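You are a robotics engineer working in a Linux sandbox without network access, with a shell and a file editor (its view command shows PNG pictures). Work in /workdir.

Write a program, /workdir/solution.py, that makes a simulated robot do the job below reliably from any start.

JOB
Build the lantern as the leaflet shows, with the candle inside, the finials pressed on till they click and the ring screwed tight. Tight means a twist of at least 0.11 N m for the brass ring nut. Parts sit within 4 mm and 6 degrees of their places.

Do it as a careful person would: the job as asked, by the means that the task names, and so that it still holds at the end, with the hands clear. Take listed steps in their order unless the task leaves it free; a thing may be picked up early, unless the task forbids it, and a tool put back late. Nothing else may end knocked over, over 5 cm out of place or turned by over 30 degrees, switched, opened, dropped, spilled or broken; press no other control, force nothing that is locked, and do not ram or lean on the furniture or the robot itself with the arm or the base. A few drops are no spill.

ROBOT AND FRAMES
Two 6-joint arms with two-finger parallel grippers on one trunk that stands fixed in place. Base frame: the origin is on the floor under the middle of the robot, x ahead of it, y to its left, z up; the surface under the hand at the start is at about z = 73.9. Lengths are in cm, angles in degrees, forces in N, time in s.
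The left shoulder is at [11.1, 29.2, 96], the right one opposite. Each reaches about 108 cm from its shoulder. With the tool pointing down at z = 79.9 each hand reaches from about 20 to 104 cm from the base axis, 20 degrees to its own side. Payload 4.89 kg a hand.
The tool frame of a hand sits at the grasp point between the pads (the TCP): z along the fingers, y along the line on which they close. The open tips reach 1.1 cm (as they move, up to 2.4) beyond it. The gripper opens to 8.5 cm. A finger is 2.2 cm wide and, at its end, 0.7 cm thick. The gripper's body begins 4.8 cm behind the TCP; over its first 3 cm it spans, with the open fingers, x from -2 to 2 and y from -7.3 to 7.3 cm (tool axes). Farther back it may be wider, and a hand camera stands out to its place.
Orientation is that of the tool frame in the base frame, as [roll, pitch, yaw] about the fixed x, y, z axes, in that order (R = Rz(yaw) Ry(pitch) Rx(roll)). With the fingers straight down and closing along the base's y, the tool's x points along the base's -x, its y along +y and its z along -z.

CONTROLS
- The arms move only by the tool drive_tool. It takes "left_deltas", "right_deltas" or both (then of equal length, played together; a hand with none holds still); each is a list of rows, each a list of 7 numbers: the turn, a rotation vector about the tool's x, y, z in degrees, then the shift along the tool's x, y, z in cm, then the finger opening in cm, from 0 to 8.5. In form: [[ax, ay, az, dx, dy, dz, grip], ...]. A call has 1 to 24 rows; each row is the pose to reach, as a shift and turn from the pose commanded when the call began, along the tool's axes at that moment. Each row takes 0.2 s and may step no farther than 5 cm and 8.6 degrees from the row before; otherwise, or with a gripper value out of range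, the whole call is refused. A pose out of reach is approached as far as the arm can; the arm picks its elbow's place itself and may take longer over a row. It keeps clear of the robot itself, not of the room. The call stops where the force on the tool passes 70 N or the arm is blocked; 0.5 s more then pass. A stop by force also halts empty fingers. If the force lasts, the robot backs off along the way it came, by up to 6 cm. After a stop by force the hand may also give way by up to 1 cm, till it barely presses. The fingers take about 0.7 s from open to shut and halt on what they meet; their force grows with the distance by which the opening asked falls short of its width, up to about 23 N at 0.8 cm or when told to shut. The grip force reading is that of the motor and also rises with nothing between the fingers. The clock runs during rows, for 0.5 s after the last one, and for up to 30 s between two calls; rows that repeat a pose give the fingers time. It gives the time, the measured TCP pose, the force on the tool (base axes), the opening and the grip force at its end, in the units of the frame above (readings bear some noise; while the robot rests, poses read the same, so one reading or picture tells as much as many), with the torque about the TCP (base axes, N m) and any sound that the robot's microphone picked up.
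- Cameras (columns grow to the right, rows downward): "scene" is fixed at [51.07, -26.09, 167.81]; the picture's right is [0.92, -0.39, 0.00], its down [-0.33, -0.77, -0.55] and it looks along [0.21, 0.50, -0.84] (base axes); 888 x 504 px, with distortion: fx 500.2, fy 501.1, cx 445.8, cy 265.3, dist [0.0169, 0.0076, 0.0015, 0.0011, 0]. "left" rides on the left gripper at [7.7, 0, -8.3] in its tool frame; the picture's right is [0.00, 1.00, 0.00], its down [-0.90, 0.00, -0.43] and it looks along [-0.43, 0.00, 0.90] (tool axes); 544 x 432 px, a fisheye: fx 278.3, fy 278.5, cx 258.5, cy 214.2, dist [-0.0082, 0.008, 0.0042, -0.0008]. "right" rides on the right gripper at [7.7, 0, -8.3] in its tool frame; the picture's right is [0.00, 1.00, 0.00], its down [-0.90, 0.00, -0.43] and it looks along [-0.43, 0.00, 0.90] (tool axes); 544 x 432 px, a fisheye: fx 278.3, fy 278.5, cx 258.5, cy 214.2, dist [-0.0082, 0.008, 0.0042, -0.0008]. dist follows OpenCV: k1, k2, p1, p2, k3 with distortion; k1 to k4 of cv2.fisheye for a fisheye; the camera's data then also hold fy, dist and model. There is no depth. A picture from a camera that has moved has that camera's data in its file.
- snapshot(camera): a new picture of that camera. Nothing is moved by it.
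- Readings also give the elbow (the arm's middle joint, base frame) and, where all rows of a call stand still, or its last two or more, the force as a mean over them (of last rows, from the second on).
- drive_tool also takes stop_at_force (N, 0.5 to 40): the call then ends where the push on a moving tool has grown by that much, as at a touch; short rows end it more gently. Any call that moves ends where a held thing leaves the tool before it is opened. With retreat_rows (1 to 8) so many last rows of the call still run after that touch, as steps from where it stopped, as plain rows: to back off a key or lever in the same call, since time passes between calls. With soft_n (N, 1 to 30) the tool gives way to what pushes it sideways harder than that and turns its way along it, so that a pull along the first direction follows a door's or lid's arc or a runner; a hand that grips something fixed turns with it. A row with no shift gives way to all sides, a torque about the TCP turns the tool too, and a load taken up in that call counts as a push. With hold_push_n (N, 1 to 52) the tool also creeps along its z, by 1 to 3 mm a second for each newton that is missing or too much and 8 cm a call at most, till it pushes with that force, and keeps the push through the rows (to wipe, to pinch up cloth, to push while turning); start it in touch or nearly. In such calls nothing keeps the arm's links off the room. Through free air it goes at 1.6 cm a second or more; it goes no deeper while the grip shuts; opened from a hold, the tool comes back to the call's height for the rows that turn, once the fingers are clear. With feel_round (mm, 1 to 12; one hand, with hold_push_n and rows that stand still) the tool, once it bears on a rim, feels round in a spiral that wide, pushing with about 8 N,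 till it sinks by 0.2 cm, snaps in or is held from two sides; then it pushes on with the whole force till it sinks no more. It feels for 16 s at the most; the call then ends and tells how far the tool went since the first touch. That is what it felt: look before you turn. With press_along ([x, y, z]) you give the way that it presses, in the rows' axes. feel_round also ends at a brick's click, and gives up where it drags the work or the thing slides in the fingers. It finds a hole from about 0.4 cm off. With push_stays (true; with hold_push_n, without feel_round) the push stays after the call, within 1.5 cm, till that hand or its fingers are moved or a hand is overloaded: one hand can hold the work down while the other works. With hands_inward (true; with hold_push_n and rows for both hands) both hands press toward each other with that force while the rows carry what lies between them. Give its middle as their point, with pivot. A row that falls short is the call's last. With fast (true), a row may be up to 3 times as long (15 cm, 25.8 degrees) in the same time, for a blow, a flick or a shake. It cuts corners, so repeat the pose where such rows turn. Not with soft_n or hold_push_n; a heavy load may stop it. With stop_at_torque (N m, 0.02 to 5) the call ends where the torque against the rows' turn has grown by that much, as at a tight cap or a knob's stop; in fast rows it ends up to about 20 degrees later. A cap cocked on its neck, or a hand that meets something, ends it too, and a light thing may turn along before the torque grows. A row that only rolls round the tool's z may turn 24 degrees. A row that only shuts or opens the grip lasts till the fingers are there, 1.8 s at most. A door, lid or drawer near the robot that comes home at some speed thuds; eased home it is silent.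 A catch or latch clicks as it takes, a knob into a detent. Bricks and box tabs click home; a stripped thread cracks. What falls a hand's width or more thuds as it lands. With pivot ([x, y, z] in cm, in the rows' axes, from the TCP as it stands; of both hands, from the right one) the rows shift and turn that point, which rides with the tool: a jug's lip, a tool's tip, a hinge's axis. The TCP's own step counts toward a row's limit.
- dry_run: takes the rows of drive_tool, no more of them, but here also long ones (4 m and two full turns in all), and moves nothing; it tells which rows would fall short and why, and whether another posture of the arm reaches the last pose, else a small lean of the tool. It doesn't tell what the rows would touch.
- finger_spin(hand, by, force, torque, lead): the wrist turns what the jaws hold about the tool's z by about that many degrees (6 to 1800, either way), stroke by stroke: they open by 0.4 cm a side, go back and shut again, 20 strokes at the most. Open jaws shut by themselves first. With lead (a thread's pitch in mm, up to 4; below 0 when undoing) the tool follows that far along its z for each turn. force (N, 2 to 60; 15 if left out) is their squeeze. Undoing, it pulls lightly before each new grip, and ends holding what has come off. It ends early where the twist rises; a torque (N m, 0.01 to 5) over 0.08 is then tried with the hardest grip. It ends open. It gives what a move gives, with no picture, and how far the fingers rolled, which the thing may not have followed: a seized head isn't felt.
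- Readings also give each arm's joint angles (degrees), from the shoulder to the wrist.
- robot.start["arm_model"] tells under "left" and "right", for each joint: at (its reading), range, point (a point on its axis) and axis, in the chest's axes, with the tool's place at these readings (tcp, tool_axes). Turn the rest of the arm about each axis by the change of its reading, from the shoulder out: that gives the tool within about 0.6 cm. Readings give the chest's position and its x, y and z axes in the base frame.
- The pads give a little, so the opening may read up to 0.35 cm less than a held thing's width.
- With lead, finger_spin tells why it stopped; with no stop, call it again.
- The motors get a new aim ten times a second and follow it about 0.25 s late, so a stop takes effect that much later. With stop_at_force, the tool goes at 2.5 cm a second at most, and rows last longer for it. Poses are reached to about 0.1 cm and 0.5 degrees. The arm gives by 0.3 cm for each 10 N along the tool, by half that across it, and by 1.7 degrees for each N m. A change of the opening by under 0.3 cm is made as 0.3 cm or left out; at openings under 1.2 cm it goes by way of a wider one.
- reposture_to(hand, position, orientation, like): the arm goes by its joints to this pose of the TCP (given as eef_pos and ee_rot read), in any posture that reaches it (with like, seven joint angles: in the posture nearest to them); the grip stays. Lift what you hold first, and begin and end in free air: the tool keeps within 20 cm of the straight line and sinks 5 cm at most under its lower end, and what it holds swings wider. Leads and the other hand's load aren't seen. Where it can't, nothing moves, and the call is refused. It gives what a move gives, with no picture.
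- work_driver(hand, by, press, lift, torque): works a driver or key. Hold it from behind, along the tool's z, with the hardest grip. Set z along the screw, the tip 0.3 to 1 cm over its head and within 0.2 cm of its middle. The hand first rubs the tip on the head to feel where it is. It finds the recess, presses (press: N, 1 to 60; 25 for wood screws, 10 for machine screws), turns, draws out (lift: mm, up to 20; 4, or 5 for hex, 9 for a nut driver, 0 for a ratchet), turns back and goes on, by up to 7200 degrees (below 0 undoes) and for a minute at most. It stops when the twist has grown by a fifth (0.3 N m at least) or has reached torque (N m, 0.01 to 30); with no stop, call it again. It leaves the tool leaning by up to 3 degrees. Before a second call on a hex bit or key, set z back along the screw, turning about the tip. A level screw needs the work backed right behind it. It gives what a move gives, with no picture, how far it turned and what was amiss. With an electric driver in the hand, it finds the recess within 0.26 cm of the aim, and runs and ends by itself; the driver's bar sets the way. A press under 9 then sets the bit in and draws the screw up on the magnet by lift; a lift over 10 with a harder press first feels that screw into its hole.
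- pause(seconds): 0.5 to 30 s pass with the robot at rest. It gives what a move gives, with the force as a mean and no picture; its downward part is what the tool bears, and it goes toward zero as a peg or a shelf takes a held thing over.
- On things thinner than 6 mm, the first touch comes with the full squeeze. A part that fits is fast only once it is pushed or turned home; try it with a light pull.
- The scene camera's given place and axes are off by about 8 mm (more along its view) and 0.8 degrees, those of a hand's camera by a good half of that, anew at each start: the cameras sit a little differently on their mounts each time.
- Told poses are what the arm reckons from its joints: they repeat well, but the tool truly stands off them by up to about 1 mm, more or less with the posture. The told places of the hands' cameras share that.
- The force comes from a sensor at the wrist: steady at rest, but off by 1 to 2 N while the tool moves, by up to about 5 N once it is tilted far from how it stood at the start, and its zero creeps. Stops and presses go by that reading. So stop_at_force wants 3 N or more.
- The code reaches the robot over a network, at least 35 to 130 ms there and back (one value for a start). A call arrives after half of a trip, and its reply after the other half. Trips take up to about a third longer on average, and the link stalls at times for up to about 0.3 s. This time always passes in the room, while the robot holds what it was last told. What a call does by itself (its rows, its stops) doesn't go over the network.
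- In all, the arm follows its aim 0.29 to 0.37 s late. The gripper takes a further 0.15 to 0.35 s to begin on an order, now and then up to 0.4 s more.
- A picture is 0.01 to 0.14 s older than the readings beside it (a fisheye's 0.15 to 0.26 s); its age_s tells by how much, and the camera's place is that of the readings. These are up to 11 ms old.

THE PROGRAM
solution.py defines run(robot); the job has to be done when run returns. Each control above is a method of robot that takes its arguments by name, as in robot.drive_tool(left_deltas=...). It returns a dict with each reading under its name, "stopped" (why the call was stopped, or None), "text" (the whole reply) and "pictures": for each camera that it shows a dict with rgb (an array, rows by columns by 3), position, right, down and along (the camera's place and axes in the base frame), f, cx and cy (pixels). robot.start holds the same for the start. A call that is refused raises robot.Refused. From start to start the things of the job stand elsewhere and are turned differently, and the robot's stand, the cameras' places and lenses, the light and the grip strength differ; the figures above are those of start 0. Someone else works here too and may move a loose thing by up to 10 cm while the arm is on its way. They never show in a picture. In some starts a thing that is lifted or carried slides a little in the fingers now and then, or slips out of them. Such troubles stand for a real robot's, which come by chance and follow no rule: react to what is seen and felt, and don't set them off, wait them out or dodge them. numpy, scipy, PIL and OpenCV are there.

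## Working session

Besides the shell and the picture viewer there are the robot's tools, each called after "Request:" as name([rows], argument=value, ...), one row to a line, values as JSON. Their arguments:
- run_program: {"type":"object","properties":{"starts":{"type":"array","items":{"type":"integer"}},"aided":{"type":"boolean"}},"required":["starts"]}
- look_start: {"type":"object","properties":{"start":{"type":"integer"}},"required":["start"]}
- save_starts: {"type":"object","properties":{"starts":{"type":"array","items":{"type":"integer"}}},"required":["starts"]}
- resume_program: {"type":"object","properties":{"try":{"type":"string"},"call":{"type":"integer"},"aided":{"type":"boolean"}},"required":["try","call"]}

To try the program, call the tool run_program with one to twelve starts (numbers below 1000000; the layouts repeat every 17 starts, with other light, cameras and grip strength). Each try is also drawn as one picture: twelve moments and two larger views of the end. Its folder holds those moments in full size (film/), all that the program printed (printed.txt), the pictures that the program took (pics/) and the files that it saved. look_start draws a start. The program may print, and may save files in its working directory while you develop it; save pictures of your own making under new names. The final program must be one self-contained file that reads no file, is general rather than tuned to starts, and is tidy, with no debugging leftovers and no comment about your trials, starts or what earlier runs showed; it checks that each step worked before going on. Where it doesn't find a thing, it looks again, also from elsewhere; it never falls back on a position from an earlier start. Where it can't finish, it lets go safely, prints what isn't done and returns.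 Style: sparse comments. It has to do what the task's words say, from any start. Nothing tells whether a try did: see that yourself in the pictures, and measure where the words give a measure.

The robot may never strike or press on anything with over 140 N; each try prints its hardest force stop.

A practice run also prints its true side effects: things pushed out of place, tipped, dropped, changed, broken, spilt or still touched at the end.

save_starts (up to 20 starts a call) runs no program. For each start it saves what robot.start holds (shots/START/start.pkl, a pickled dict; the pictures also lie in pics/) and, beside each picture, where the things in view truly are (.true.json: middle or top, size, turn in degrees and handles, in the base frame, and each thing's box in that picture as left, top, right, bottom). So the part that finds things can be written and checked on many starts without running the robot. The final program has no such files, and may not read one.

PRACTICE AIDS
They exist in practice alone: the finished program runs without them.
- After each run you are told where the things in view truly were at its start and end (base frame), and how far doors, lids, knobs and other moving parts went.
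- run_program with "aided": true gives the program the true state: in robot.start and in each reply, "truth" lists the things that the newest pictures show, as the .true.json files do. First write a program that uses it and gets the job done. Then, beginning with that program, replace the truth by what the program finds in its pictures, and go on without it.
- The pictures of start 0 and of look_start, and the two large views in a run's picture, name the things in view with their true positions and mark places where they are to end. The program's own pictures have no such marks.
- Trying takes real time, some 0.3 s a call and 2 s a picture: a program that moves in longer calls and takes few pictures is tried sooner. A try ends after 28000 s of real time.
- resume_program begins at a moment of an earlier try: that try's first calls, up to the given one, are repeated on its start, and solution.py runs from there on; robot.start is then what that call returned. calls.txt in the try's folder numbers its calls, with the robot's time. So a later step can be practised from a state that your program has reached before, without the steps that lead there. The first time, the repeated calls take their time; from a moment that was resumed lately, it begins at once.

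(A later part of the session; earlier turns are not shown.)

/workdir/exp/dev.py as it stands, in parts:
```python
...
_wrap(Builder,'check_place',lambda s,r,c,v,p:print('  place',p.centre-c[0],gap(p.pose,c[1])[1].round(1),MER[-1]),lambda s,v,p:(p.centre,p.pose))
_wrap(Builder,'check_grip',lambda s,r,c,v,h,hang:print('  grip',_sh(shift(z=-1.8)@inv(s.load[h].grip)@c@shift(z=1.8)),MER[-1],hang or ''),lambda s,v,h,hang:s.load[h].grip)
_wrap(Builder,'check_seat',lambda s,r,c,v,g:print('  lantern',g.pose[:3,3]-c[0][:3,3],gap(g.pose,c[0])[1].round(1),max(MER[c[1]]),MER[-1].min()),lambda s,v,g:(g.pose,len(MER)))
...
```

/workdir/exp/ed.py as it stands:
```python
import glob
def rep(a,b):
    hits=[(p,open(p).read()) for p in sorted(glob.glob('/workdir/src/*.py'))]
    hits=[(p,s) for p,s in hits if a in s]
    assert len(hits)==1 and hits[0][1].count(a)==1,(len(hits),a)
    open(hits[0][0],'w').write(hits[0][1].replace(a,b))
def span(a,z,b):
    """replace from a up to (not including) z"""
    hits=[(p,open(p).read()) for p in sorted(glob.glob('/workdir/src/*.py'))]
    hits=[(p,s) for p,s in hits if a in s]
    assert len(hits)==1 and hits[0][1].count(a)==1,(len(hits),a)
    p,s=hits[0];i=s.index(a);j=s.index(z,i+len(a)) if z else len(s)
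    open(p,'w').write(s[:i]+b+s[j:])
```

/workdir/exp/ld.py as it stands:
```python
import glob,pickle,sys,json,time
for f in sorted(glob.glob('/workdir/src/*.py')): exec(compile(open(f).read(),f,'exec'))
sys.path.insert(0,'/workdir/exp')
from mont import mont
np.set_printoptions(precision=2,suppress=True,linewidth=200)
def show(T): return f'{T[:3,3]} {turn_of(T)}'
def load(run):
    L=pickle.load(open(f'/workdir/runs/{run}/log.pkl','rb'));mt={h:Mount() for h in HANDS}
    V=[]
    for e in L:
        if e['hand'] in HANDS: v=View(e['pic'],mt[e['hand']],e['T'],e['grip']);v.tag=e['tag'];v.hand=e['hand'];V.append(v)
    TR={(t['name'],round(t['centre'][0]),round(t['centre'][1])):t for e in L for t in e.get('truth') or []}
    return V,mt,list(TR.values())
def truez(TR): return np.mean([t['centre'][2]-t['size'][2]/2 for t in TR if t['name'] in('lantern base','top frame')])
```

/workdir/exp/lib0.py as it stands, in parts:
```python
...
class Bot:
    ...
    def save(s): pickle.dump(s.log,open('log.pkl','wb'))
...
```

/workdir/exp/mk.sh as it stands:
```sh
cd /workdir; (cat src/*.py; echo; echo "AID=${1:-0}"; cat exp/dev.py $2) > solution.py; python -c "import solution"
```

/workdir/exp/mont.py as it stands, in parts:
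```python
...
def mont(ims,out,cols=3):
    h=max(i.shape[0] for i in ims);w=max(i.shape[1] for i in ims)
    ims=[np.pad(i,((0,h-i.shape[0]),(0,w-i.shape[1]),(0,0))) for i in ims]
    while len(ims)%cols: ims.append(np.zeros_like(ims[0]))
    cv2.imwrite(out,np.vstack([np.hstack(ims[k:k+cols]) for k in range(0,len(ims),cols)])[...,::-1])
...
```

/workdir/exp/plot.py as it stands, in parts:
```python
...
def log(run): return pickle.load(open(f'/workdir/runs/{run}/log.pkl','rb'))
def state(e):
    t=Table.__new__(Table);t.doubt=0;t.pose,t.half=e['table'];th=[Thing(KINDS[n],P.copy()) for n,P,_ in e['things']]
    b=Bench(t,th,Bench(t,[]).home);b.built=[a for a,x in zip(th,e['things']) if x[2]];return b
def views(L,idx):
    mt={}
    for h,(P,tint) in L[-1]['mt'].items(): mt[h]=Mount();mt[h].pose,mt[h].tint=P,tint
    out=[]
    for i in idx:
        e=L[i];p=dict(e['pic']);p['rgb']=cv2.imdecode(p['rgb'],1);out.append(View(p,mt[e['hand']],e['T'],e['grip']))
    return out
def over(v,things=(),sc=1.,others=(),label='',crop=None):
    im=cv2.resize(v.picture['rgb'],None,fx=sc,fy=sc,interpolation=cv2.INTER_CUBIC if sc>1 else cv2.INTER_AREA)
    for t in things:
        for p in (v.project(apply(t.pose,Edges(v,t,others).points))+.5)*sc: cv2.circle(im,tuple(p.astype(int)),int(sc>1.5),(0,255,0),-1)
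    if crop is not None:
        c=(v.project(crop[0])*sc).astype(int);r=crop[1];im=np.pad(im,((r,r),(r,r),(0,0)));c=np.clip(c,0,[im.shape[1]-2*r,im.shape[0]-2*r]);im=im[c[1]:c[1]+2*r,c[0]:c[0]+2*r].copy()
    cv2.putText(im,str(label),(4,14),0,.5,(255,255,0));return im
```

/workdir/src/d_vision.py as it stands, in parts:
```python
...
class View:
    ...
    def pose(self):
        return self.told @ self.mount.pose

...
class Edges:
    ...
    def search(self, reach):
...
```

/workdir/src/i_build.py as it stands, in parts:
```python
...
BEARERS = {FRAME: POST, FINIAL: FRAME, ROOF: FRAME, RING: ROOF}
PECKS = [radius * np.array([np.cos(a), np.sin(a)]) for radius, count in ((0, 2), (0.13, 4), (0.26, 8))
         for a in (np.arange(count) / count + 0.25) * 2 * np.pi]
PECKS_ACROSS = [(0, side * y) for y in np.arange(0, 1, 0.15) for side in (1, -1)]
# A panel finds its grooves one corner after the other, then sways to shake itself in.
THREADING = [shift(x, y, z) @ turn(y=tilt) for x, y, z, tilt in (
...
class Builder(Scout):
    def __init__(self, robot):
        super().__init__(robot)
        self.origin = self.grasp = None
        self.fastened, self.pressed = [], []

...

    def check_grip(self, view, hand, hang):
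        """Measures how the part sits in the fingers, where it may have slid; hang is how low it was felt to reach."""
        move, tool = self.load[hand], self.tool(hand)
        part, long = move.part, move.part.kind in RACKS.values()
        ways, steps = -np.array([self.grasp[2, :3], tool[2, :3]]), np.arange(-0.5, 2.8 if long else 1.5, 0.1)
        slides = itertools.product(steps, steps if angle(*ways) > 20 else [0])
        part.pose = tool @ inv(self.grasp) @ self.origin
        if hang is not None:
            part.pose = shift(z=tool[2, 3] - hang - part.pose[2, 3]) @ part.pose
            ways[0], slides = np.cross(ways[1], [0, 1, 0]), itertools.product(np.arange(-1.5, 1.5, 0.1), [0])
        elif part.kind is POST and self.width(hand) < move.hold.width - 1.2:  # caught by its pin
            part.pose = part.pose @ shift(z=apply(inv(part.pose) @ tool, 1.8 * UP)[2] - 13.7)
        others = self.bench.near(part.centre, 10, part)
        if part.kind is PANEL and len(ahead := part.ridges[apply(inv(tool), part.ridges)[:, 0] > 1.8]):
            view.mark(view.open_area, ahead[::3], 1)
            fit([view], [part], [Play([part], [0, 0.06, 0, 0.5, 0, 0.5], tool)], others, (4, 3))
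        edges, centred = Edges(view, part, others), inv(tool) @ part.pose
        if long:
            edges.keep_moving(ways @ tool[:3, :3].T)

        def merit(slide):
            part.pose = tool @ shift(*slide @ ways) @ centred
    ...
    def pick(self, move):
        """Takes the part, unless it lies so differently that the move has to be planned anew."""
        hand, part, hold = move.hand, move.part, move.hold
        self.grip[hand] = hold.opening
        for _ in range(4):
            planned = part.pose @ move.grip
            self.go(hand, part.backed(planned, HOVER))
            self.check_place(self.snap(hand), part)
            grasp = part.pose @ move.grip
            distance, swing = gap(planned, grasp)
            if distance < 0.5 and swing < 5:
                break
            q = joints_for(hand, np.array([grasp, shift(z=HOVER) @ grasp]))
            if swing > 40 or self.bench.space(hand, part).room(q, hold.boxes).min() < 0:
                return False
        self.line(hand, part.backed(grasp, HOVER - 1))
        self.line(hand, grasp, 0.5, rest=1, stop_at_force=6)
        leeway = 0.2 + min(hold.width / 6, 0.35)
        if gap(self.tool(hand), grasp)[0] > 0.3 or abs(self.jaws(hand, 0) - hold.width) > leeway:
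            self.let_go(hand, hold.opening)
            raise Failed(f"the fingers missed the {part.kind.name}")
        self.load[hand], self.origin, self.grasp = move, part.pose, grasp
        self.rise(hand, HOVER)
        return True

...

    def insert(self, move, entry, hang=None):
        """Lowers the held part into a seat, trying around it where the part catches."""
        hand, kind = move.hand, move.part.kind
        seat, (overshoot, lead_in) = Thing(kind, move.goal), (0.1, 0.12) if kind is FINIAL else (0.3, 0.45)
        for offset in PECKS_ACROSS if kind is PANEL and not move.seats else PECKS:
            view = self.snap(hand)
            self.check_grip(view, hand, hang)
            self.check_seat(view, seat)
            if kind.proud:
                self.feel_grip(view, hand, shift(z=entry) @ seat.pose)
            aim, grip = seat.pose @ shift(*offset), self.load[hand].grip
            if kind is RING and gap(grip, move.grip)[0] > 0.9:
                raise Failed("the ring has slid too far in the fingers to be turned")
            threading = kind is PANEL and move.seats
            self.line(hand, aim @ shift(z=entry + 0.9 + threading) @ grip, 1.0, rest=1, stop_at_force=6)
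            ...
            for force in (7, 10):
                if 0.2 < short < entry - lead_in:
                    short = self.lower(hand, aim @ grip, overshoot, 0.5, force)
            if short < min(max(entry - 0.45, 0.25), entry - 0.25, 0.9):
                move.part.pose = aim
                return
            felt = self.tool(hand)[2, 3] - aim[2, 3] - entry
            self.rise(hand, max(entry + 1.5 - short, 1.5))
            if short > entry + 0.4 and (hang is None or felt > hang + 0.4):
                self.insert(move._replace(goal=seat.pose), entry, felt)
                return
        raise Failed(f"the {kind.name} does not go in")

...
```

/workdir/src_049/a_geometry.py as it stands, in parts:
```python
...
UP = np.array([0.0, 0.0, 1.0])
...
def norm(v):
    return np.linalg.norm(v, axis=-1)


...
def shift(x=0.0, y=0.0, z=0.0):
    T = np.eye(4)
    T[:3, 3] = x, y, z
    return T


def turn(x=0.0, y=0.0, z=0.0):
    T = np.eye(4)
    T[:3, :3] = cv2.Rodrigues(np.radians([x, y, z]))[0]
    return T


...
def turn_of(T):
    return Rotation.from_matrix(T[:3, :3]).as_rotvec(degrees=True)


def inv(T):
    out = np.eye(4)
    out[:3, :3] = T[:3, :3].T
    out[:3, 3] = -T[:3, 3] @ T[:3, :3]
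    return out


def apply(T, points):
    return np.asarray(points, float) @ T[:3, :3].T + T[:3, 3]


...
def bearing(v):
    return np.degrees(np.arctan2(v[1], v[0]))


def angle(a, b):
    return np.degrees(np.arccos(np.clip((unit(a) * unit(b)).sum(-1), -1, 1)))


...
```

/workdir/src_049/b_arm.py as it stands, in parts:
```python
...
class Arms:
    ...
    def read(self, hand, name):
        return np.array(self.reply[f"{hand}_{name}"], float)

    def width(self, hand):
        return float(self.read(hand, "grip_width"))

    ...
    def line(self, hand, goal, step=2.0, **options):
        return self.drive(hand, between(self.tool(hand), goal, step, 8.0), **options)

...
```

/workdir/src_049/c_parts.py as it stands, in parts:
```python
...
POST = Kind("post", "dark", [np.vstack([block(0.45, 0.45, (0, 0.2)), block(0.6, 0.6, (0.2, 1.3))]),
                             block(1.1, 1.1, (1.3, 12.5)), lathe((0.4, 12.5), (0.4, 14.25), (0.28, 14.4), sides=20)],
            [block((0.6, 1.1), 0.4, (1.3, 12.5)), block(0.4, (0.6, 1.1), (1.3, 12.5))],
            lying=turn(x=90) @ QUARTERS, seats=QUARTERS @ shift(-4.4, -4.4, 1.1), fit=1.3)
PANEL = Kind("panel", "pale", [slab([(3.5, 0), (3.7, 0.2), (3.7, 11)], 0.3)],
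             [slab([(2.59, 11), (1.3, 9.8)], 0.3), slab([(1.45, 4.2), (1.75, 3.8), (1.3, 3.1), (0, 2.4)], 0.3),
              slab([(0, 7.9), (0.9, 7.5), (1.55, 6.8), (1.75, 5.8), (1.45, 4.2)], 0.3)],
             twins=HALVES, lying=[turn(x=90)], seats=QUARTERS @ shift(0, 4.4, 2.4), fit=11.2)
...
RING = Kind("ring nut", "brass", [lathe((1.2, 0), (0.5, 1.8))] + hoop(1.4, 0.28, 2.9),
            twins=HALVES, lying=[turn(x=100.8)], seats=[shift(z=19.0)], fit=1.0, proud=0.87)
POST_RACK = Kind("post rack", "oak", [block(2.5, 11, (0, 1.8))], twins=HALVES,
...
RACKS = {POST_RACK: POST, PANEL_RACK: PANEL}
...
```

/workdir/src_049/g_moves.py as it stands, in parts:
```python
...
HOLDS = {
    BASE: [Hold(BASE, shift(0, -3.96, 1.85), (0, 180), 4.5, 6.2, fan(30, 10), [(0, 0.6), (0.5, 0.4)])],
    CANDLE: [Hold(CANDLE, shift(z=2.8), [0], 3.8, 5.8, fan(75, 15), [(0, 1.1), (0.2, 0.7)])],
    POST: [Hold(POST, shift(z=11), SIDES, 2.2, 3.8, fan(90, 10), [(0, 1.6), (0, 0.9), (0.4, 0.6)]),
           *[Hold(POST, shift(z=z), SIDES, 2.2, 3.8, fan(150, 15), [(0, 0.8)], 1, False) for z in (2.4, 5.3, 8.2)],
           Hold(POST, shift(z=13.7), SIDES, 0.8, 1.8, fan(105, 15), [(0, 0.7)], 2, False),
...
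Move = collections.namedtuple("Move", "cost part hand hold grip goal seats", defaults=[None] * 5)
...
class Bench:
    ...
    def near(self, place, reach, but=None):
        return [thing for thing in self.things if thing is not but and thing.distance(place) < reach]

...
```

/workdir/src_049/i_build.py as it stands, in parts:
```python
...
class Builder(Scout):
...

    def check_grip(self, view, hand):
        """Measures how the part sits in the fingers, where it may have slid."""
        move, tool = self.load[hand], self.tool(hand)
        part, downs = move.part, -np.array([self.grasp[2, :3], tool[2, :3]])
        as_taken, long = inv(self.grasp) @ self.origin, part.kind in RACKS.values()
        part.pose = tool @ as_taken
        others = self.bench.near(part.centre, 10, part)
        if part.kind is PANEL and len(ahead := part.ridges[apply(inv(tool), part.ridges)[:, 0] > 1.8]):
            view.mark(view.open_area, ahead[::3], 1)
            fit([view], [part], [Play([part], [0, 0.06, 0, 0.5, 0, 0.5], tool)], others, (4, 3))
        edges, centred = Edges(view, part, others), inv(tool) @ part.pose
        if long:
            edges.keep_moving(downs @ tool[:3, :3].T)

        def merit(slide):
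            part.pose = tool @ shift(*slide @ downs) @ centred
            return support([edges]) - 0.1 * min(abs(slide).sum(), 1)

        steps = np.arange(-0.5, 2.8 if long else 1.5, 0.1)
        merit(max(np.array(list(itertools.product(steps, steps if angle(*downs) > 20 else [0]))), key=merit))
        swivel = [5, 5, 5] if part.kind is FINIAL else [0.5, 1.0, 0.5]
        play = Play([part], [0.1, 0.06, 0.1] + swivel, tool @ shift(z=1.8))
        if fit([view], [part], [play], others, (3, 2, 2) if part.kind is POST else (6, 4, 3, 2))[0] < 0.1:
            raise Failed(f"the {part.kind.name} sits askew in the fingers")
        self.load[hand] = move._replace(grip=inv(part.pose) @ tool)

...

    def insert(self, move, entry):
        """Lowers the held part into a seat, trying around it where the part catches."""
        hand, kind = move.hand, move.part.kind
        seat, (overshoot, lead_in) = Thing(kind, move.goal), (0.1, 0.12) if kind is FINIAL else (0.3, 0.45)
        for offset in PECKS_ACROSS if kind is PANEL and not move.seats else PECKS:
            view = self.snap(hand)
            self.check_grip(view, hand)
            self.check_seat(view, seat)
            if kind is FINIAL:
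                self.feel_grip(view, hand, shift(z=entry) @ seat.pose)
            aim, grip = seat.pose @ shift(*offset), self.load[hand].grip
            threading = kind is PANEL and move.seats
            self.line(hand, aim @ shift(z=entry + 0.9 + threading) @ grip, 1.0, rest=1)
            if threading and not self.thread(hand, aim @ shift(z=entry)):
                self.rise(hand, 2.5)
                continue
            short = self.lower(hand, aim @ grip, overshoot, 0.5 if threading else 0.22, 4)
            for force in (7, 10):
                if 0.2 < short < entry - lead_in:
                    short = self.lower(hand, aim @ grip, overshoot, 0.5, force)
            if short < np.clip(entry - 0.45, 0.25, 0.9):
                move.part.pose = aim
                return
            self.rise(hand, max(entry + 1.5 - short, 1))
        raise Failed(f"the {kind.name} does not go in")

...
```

View /workdir/v/a.png

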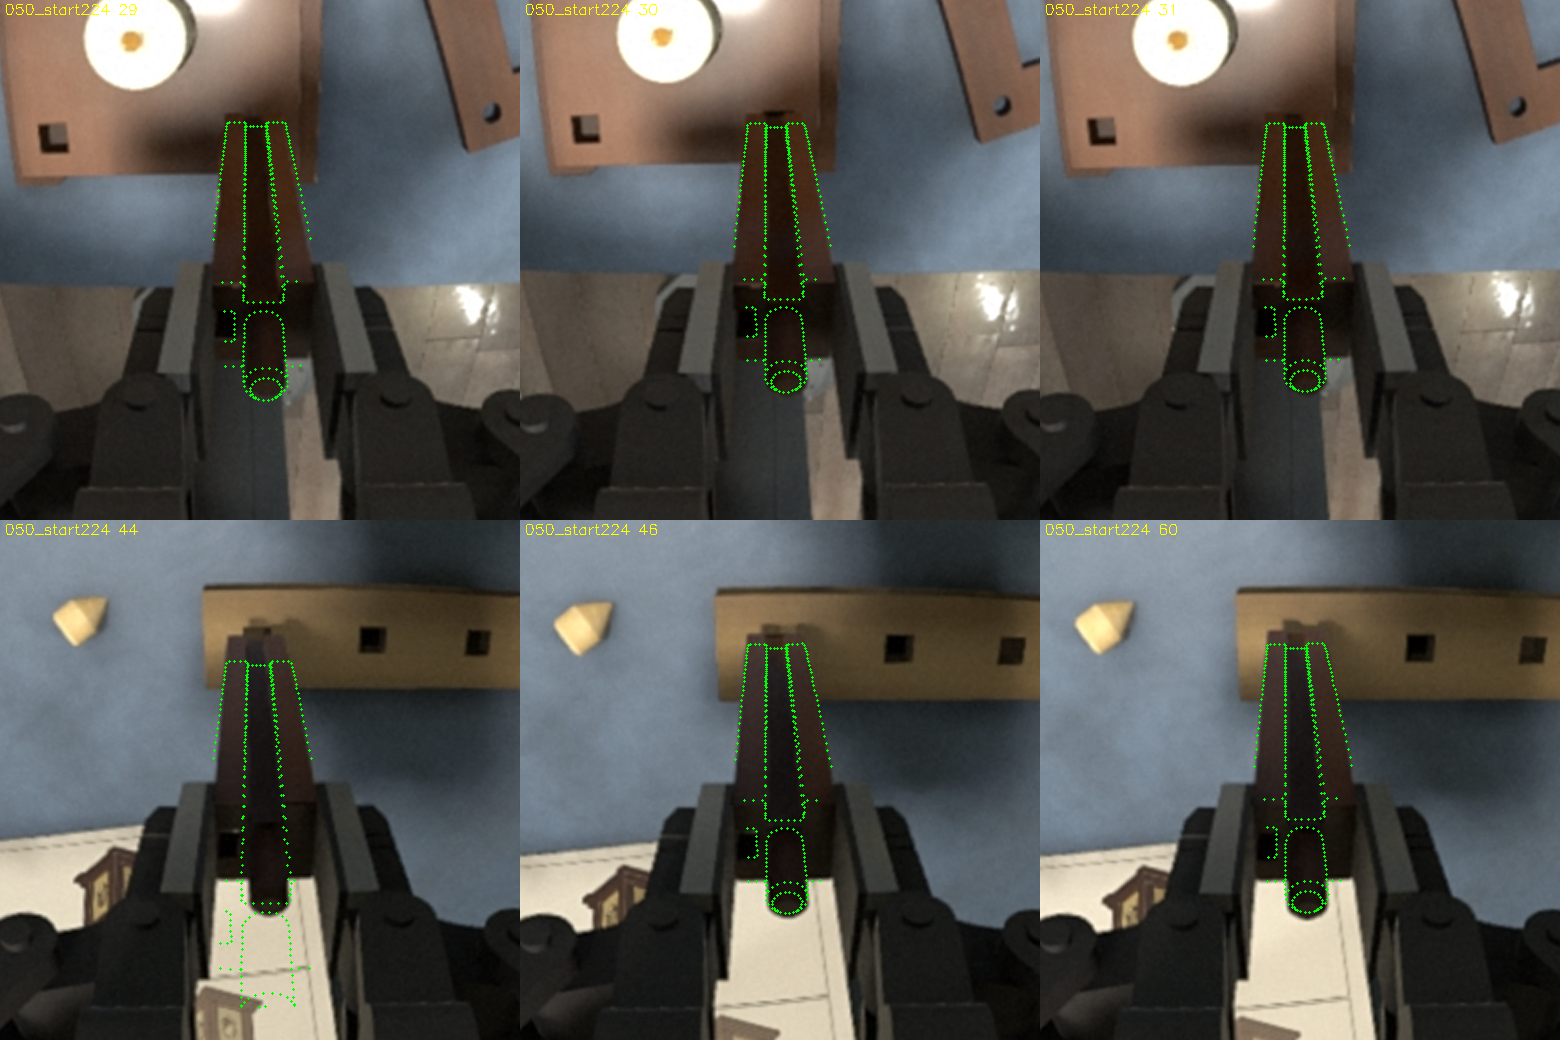

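```bash
cd /workdir && cat > exp/t63.py <<'E'
# collect in-hand pictures
exec(open('/workdir/exp/plot.py').read())
import glob,re
out=[]
for run in [r[5:] for r in sorted(glob.glob('runs/0*')) if int(r[5:8])>=36]:
    try: L=log(run)
    except Exception: continue
    txt=open(f'runs/{run}/printed.txt').read();pick=None
    for i,e in enumerate(L):
        if e['tag']=='pick': pick=i
        if e['tag']=='insert' and pick is not None and e['load'] and i-pick<40:
            (h,(k,g)),=e['load'].items();g0=L[pick+1]['load'][h][1];origin=L[pick]['things'][k][1]
            m=re.search(rf'#{i}  grip \[([^\]]*)\]\[([^\]]*)\] \[(.*?)\]',txt)
            if not m: continue
            e=dict(e);e.update(run=run,i=i,n=i-pick,g0=g0,origin=origin,first=[float(x) for x in m[1].split()]);e.pop('truth')
            out.append(e)
pickle.dump(out,open('exp/inhand.pkl','wb'));print(len(out))
E
python exp/t63.py; cat > exp/t64.py <<'E'
exec(open('/workdir/exp/plot.py').read())
import multiprocessing as mp
D=pickle.load(open('exp/inhand.pkl','rb'))
_fit=fit;MER=[]
def fit(*a,**k): r=_fit(*a,**k);MER.append(r[0]);return r
def one(j,hang=None,ret=False):
    e=D[j];v,=views([e],[0]);B=Builder.__new__(Builder);B.bench=state(e);(h,(k,g)),=e['load'].items();part=B.bench.things[k]
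    hold=min(HOLDS[part.kind],key=lambda H:min(abs(T@H.poses-e['g0']).sum((1,2)).min() for T in part.kind.twins))
    B.load={h:Move(0,part,h,hold,e['g0'])};B.origin=e['origin'];B.grasp=e['origin']@e['g0'];B.tool=lambda h:e['T'];B.width=lambda h:e['grip'];B.hang=hang
    t=time.time()
    try: B.check_grip(v,h,hang) if B.check_grip.__code__.co_argcount>3 else B.check_grip(v,h)
    except Failed: pass
    d=inv(e['T'])@part.pose
    if ret: return v,part
    return np.r_[d[:3,3]-inv(e['g0'])[:3,3],turn_of(d@e['g0']),MER[-1],time.time()-t]
if sys.argv[0].endswith('t64.py'):
    with mp.Pool(2) as P: R=np.array(P.map(one,range(len(D)),8))
    np.save(f'exp/inhand_{sys.argv[1]}.npy',R);print(R[:,-1].mean(),R[:,-1].max())
E
time OMP_NUM_THREADS=1 python exp/t64.py old; python - <<'E'
import pickle,numpy as np
np.set_printoptions(precision=2,suppress=True,linewidth=200)
D=pickle.load(open('/workdir/exp/inhand.pkl','rb'));R=np.load('/workdir/exp/inhand_old.npy')
for j,(e,r) in enumerate(zip(D,R)):
    k=list(e['load'].values())[0][0]
    if e['n']==1 and (np.linalg.norm(r[:3])>.6 or r[6]<.35): print(j,e['run'],e['i'],e['things'][k][0],r[:7])
E
```

```text
1250
0.07445360851287842 0.7090075016021729
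1 036_start18 30 post [-0.01 -0.06  1.3   0.35  0.06 -0.01  0.76]
196 039_start105 31 post [ 0.03 -0.01  0.02 -0.12 -0.   -0.05  0.25]
282 039_start110 44 panel [-0.04  0.01  1.02  0.11 -0.42  0.32  0.8 ]
295 039_start111 34 post [ 0.09 -0.04 -0.07  0.22  0.22  0.04  0.25]
304 039_start111 61 finial [-0.43  0.08  0.57 -1.96 -1.93 -1.38  0.8 ]
382 040_start116 48 panel [-0.02 -0.01  0.68  0.11 -0.5   0.06  0.74]
383 040_start116 51 top frame [-0.01  0.09  0.8  -0.3  -0.53  0.28  0.84]
496 041_start46 88 top frame [ 0.19  0.05  0.04 -0.02 -0.61  0.36  0.27]
545 041_start49 75 panel [ 0.   -0.02  0.69  0.25 -0.07 -0.04  0.82]
546 041_start49 93 top frame [-0.45 -0.07  0.89  0.16 -1.12 -0.4   0.76]
586 044_start200 97 ring nut [-0.   -0.01  0.7   0.02 -0.01 -0.    0.54]
645 044_start204 51 top frame [-0.08  0.01  0.66 -0.71 -0.14  0.16  0.9 ]
672 044_start207 31 post [-0.07 -0.    0.07 -0.18 -0.21 -0.05  0.23]
702 044_start45 31 post [ 0.07  0.    1.79 -0.19  0.24  0.02  0.34]
715 044_start45 79 roof [-0.03  0.02  0.6  -0.12 -0.45  0.06  0.71]
846 046_start213 22 post [-0.03  0.02  0.81  0.14 -0.21  0.    0.71]
913 049_start221 28 post [ 0.03  0.02  1.12 -0.11  0.16 -0.    0.6 ]
943 049_start222 86 roof [-0.23  0.02  0.56  0.07 -0.9  -0.17  0.84]
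965 049_start224 37 post [-0.7   0.02  3.93 -0.13  0.03 -0.03  0.62]
1051 049_start227 35 panel [-0.08  0.02  0.8   0.07 -0.39  0.11  0.86]
1070 049_start228 48 panel [-0.09 -0.03  1.03  0.15 -0.41  0.02  0.91]
1077 049_start228 77 ring nut [-0.   -0.    1.    0.01 -0.02  0.    0.51]
1160 050_start224 29 post [-0.03 -0.09  2.19  0.37  0.02  0.03  0.51]
1220 050_start225 55 panel [ 0.32  0.05  0.68 -0.24  0.84  0.28  0.62]
1225 050_start225 61 panel [-0.06  0.01  0.61  0.   -0.27  0.07  0.81]
real	0m59.679s
user	1m48.772s
sys	0m5.271s
```

```bash
cd /workdir && cat > /tmp/e3.py <<'E'
exec(open('/workdir/exp/ed.py').read())
span('PECKS = [radius','# A panel finds','''# Offsets along and across the line on which the fingers close; across it a part can slide and swing.
PECKS = [(side * along, side * across, 0) for along, across in (
    (0, 0), (0, 0.15), (0.15, 0), (0, 0.3), (0, 0.45), (0.2, 0.2), (0.2, -0.2), (0, 0.6), (0, 0.75), (0.3, 0), (0, 0.9))
    for side in (1, -1)]
''')
span('    def check_grip(self','        others = self.bench.near(part.centre, 10, part)\n        if part.kind is PANEL','''    def check_grip(self, view, hand):
        """Measures how the part sits in the fingers, where it may have slid."""
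        move, tool = self.load[hand], self.tool(hand)
        part, long = move.part, move.part.kind in RACKS.values()
        part.pose = tool @ inv(self.grasp) @ self.origin
        down, down_at_first, steps = -tool[2, :3], -self.grasp[2, :3], np.arange(-0.5, 3 if long else 2.2, 0.1)
        ways, slides = np.array([down, np.cross(down, [0, 1, 0])]), itertools.product(steps, np.arange(-0.6, 0.65, 0.1))
        if self.hang is not None:
            part.pose = shift(z=tool[2, 3] - self.hang - part.pose[2, 3]) @ part.pose
            slides = itertools.product([0], np.arange(-1.5, 1.5, 0.1))
        elif angle(down, down_at_first) > 20:
            ways[1], slides = down_at_first, itertools.product(steps[long | (steps < 1.5)], repeat=2)
        elif part.kind is POST and self.width(hand) < move.hold.width - 1.2:  # caught by its pin
            part.pose = part.pose @ shift(z=apply(inv(part.pose) @ tool, 1.8 * UP)[2] - 13.7)
        else:
            slides = [(drop, aside) for drop, aside in slides if abs(aside) < max(0.01, 0.4 * drop - 0.1)]
''')
rep("self.origin = self.grasp = None","self.origin = self.grasp = None\n        self.hang = None  # how far under the tool a part that has slid was felt to end")
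rep("self.load[hand], self.origin, self.grasp = move, part.pose, grasp","self.load[hand], self.origin, self.grasp, self.hang = move, part.pose, grasp, None")
rep("def insert(self, move, entry, hang=None):","def insert(self, move, entry):")
rep("for offset in PECKS_ACROSS if kind is PANEL and not move.seats else PECKS:","for offset in apply(turn(z=bearing(move.grip[:3, 1])), PECKS):")
rep("self.check_grip(view, hand, hang)","self.check_grip(view, hand)")
rep('''            if short > entry + 0.4 and (hang is None or felt > hang + 0.4):
                self.insert(move._replace(goal=seat.pose), entry, felt)
''','''            if short > entry + 0.4 and (self.hang is None or felt > self.hang + 0.4):
                self.hang = felt
                self.insert(move._replace(goal=seat.pose), entry)
''')
rep("fit=1.0, proud=0.87","fit=0.88, proud=0.75")
E
python /tmp/e3.py; sed -i "s/lambda s,r,c,v,h,hang:/lambda s,r,c,v,h:/; s/MER\[-1\],hang or ''),lambda s,v,h,hang:/MER[-1],round(s.hang or 0,2) or ''),lambda s,v,h:/" exp/dev.py; python exp/lint.py; OMP_NUM_THREADS=1 python exp/t64.py new; cat > exp/t65.py <<'E'
import pickle,numpy as np,sys
np.set_printoptions(precision=2,suppress=True,linewidth=200)
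D=pickle.load(open('/workdir/exp/inhand.pkl','rb'));R=np.load(f'/workdir/exp/inhand_{sys.argv[1]}.npy');S=np.load(f'/workdir/exp/inhand_{sys.argv[2]}.npy')
for j,(e,r,s) in enumerate(zip(D,R,S)):
    k=list(e['load'].values())[0][0]
    if e['n']<4 and np.linalg.norm(r[:3]-s[:3])>.1: print(j,e['run'],e['i'],e['things'][k][0],r[[0,2,4,6]],s[[0,2,4,6]])
E
python exp/t65.py old new
```

```text
2149 lines; 0 over 120; max 120
0.12905399780273438 0.7441725730895996
3 036_start18 46 post [0.01 0.14 0.21 0.37] [ 0.08 -0.06 -0.02  0.33]
4 036_start18 47 post [-0.08  0.3   0.15  0.4 ] [ 0.06 -0.09 -0.26  0.34]
5 036_start18 48 post [-0.12  0.29  0.09  0.4 ] [ 0.08 -0.05  0.07  0.31]
9 036_start18 66 panel [-0.01  0.51 -0.01  0.86] [-0.04  0.62  0.15  0.85]
33 036_start19 94 panel [-0.06  0.45 -0.19  0.93] [-0.1   0.58  0.01  0.93]
36 036_start20 45 post [-0.07  0.01 -0.35  0.54] [-0.46  1.5   0.12  0.52]
144 039_start102 27 post [-0.04 -0.03 -0.2   0.45] [-0.19 -0.12 -0.75  0.49]
151 039_start102 44 panel [ 0.03 -0.2   0.09  0.74] [-0.18  0.46  0.23  0.7 ]
181 039_start104 32 panel [-0.02 -0.42 -0.05  0.6 ] [-0.52  0.99  0.44  0.58]
193 039_start105 22 post [ 0.04 -0.11  0.28  0.64] [-0.3   2.62  0.    0.55]
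282 039_start110 44 panel [-0.04  1.02 -0.42  0.8 ] [ 0.02  0.72 -0.53  0.93]
295 039_start111 34 post [ 0.09 -0.07  0.22  0.25] [-0.21  2.8   0.4   0.59]
296 039_start111 35 post [-0.19  2.36  1.16  0.42] [-0.    1.81  0.14  0.38]
318 040_start112 51 panel [-0.02 -0.01  0.    0.76] [ 0.09 -0.37  0.06  0.73]
382 040_start116 48 panel [-0.02  0.68 -0.5   0.74] [-0.06  0.96  0.13  0.85]
478 041_start44 102 panel [-0.03 -0.22 -0.42  0.82] [-0.29  0.53  0.28  0.79]
492 041_start46 61 panel [-0.02  0.2  -0.07  0.81] [ 0.01  0.1  -0.13  0.85]
496 041_start46 88 top frame [ 0.19  0.04 -0.61  0.27] [ 0.03  0.08 -0.07  0.25]
586 044_start200 97 ring nut [-0.    0.7  -0.01  0.54] [-0.6   2.   -0.03  0.74]
587 044_start200 98 ring nut [0.01 0.81 0.02 0.78] [-0.42  1.69 -0.11  0.81]
704 044_start45 37 post [ 0.05 -0.08  0.2   0.59] [0.02 0.01 0.1  0.56]
965 049_start224 37 post [-0.7   3.93  0.03  0.62] [-0.71  3.74 -0.47  0.62]
1003 049_start224 168 roof [-0.04  0.57 -0.74  0.68] [-0.07  0.8   0.33  0.62]
1051 049_start227 35 panel [-0.08  0.8  -0.39  0.86] [ 0.07  0.62 -0.1   0.83]
1053 049_start227 41 panel [-0.09  0.51 -0.59  0.9 ] [-0.11  0.61 -0.39  0.89]
1070 049_start228 48 panel [-0.09  1.03 -0.41  0.91] [-0.13  1.21 -0.17  0.9 ]
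1077 049_start228 77 ring nut [-0.    1.   -0.02  0.51] [-0.43  1.9  -0.1   0.86]
1078 049_start228 78 ring nut [0.03 1.01 0.14 0.73] [-0.07  1.21  0.13  0.69]
1079 049_start228 79 ring nut [0.04 1.02 0.16 0.67] [-0.06  1.22  0.12  0.68]
1160 050_start224 29 post [-0.03  2.19  0.02  0.51] [-0.44  2.81  0.18  0.58]
1161 050_start224 30 post [-0.05 -0.28 -0.2   0.44] [-0.13  2.21 -0.1   0.56]
1162 050_start224 31 post [-0.   -0.28 -0.12  0.41] [-0.25  2.61  0.03  0.55]
1225 050_start225 61 panel [-0.06  0.61 -0.27  0.81] [-0.1   0.79  0.04  0.89]
1249 050_start228 82 ring nut [ 0.    0.31 -0.    0.91] [-0.13  0.58 -0.11  0.93]
```

```bash
cd /workdir && cat > /tmp/e4.py <<'E'
exec(open('/workdir/exp/ed.py').read())
span('        down, down_at_first, steps =','        others = self.bench.near(part.centre, 10, part)\n        if part.kind is PANEL','''        ways, steps = -np.array([self.grasp[2, :3], tool[2, :3]]), np.arange(-0.5, 2.8 if long else 1.5, 0.1)
        slides = itertools.product(steps, steps if angle(*ways) > 20 else [0])
        if self.hang is not None:
            part.pose = shift(z=tool[2, 3] - self.hang - part.pose[2, 3]) @ part.pose
            ways[0], slides = np.cross(ways[1], [0, 1, 0]), itertools.product(np.arange(-1.5, 1.5, 0.1), [0])
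        elif part.kind is POST and self.width(hand) < move.hold.width - 1.2:  # caught by its pin
            part.pose = part.pose @ shift(z=apply(inv(part.pose) @ tool, 1.8 * UP)[2] - 13.4)
''')
E
python /tmp/e4.py; python exp/lint.py; cat > exp/t66.py <<'E'
exec(open('/workdir/exp/t64.py').read())
ims=[]
for j,hang in eval(sys.argv[1]):
    print(j,one(j,hang));v,p=one(j,hang,True);ims.append(over(v,[p],2,label=f'{j} {hang}',crop=(apply(v.tool,[0,0,4]),260)))
mont(ims,'v/a.png',3)
E
python exp/t66.py "(295,None),(702,None),(965,None),(196,None),(672,None),(1161,14.38)"; grep -A8 "#34  grip" runs/039_start111/printed.txt; grep -A6 "#31  grip" runs/044_start45/printed.txt
```

```text
2145 lines; 0 over 120; max 120
295 [ 0.09 -0.04 -0.07  0.22  0.22  0.04  0.25  0.05]
702 [ 0.07  0.    1.79 -0.19  0.24  0.02  0.34  0.02]
965 [-0.7   0.02  3.93 -0.13  0.03 -0.03  0.62  0.02]
196 [ 0.03 -0.01  0.02 -0.12 -0.   -0.05  0.25  0.02]
672 [-0.07 -0.    0.07 -0.18 -0.21 -0.05  0.23  0.02]
1161 [-0.24 -0.08  2.59  0.44  0.12 -0.1   0.56  0.03]
  #34  grip [ 0.06 -0.   -0.08][0.2 0.2 0. ] [0.25]
  lantern [ 0.01 -0.02  0.04] 0.2 0.85 0.77
   c135 at_forc4 STOP d[ 0.04 -0.07  3.66] z89.97 F[ 0. -0.  1.] M0.01 w2.19 
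  #35  grip [-0.44  0.02  2.41][-0.2  0.9 -0. ] [0.35]
  lantern [ 0.01 -0.    0.01] 0.0 0.85 0.78
   c139 at_forc4 STOP d[ 0.05 -0.02  1.03] z89.79 F[ 0. -0. -0.] M0.0 w2.19 
   c140 at_forc7  d[-0.05 -0.   -0.03] z88.73 F[ 0. -0. -0.] M0.01 w2.19 
  #36  seated True [0.81] [-0.04  0.12 -0.03] 0.3

  #31  grip [ 0.02 -0.03  1.8 ][-0.2  0.2  0. ] [0.34]
  lantern [ 0.09 -0.04  0.02] 0.1 0.96 0.72
   c109 at_forc4 STOP d[-0.02 -0.03  0.53] z89.92 F[0. 0. 1.] M0.01 w2.2 
   c110 at_forc7 STOP d[-0.02 -0.03  0.53] z89.92 F[ 1. -0.  1.] M0.01 w2.2 
   c111 at_forc10  d[ 0.03 -0.08  0.51] z89.90 F[-0. -0.  9.] M0.02 w2.2 
  #32  seated True [0.66] [ 0.02 -0.15  0.06] 0.2
```

View /workdir/v/a.png

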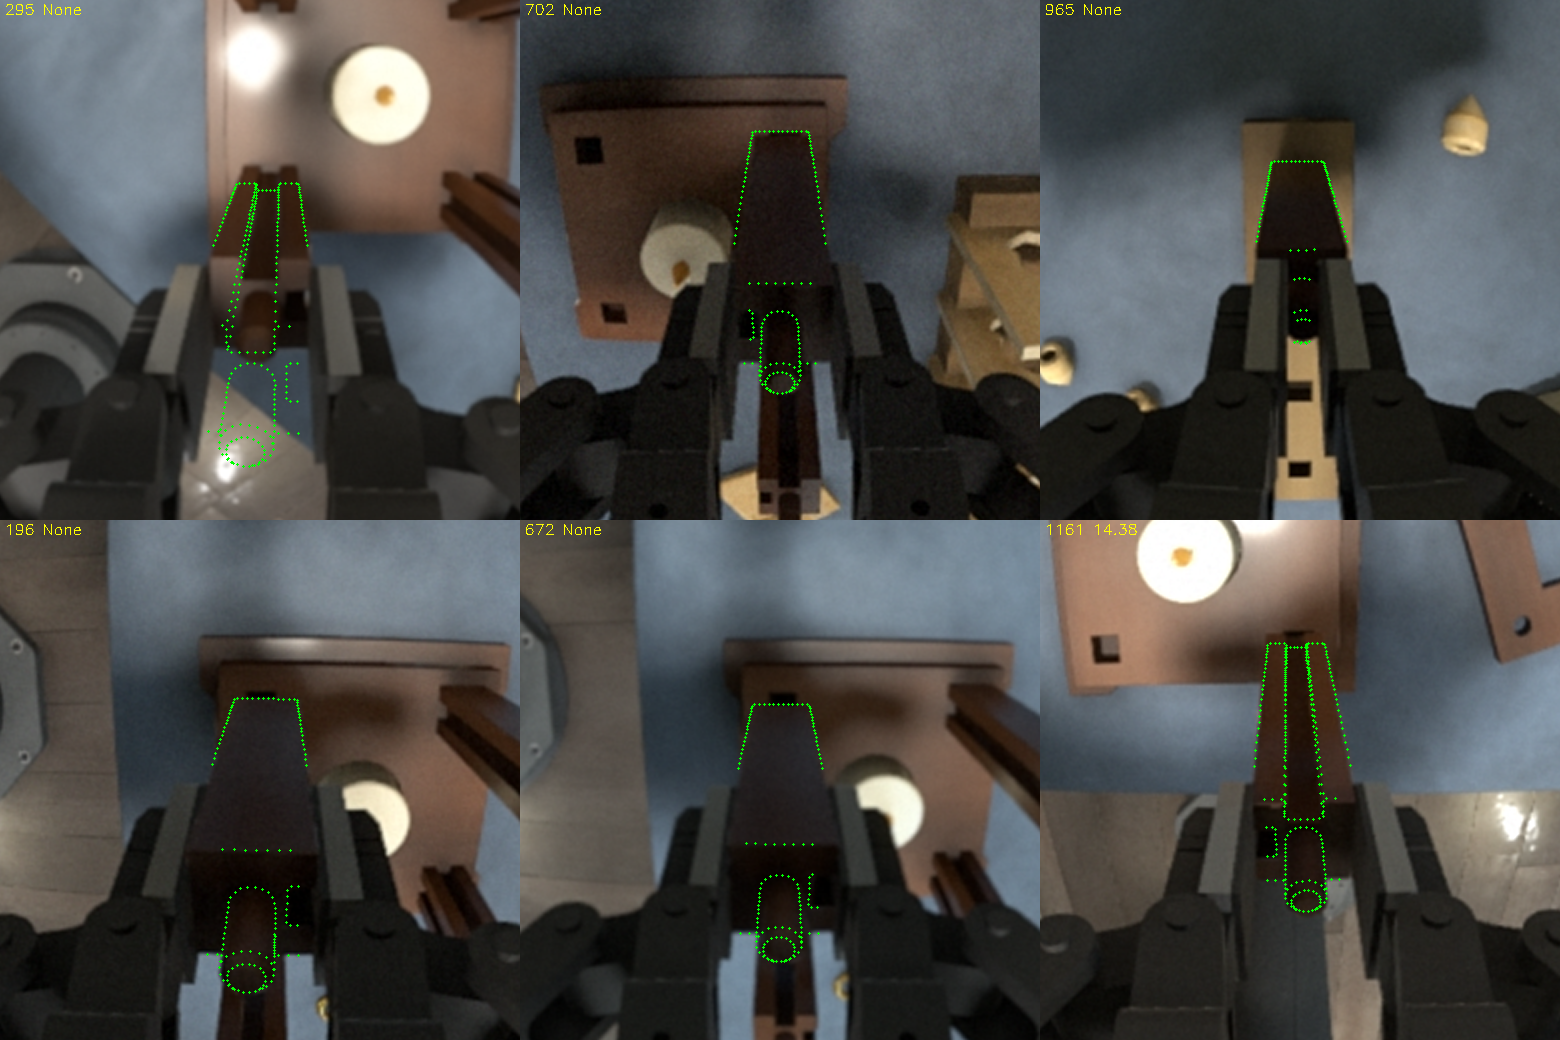

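```bash
cd /workdir && cat > exp/slide.py <<'E'
import zlib
_T={}
_jaws=Arms.jaws
SL={'post':(1.4,2.6,.6),'panel':(.6,1.6,.5),'ring nut':(.5,2.0,.7),'candle':(.5,1.4,.7),'roof':(.3,.8,.7),'top frame':(.1,.4,.5),'finial':(.1,.3,.3)}
def _sj(s,hand,opening):
    f=sys._getframe(1)
    if opening==0 and f.f_code.co_name=='pick' and f.f_locals['move'].seats:
        r=_T.setdefault('r',np.random.default_rng(zlib.crc32(s.robot.start['pictures']['scene']['rgb'].tobytes())))
        a,b,p=SL[f.f_locals['part'].kind.name]
        if r.random()<p:
            d=r.uniform(a,b);x=r.uniform(-1,1)*min(.4,d*.4);w=r.uniform(-1,1)*min(3,2*d)
            s.line(hand,shift(z=d)@s.tool(hand)@shift(x,0,2)@turn(y=w)@shift(z=-2),0.5,rest=1);print(f'  SLID {d:.2f} x{-x:.2f} w{-w:.1f}')
    return _jaws(s,hand,opening)
Arms.jaws=_sj
E
sh exp/mk.sh 0 exp/slide.py
```

```text
(no output)
```

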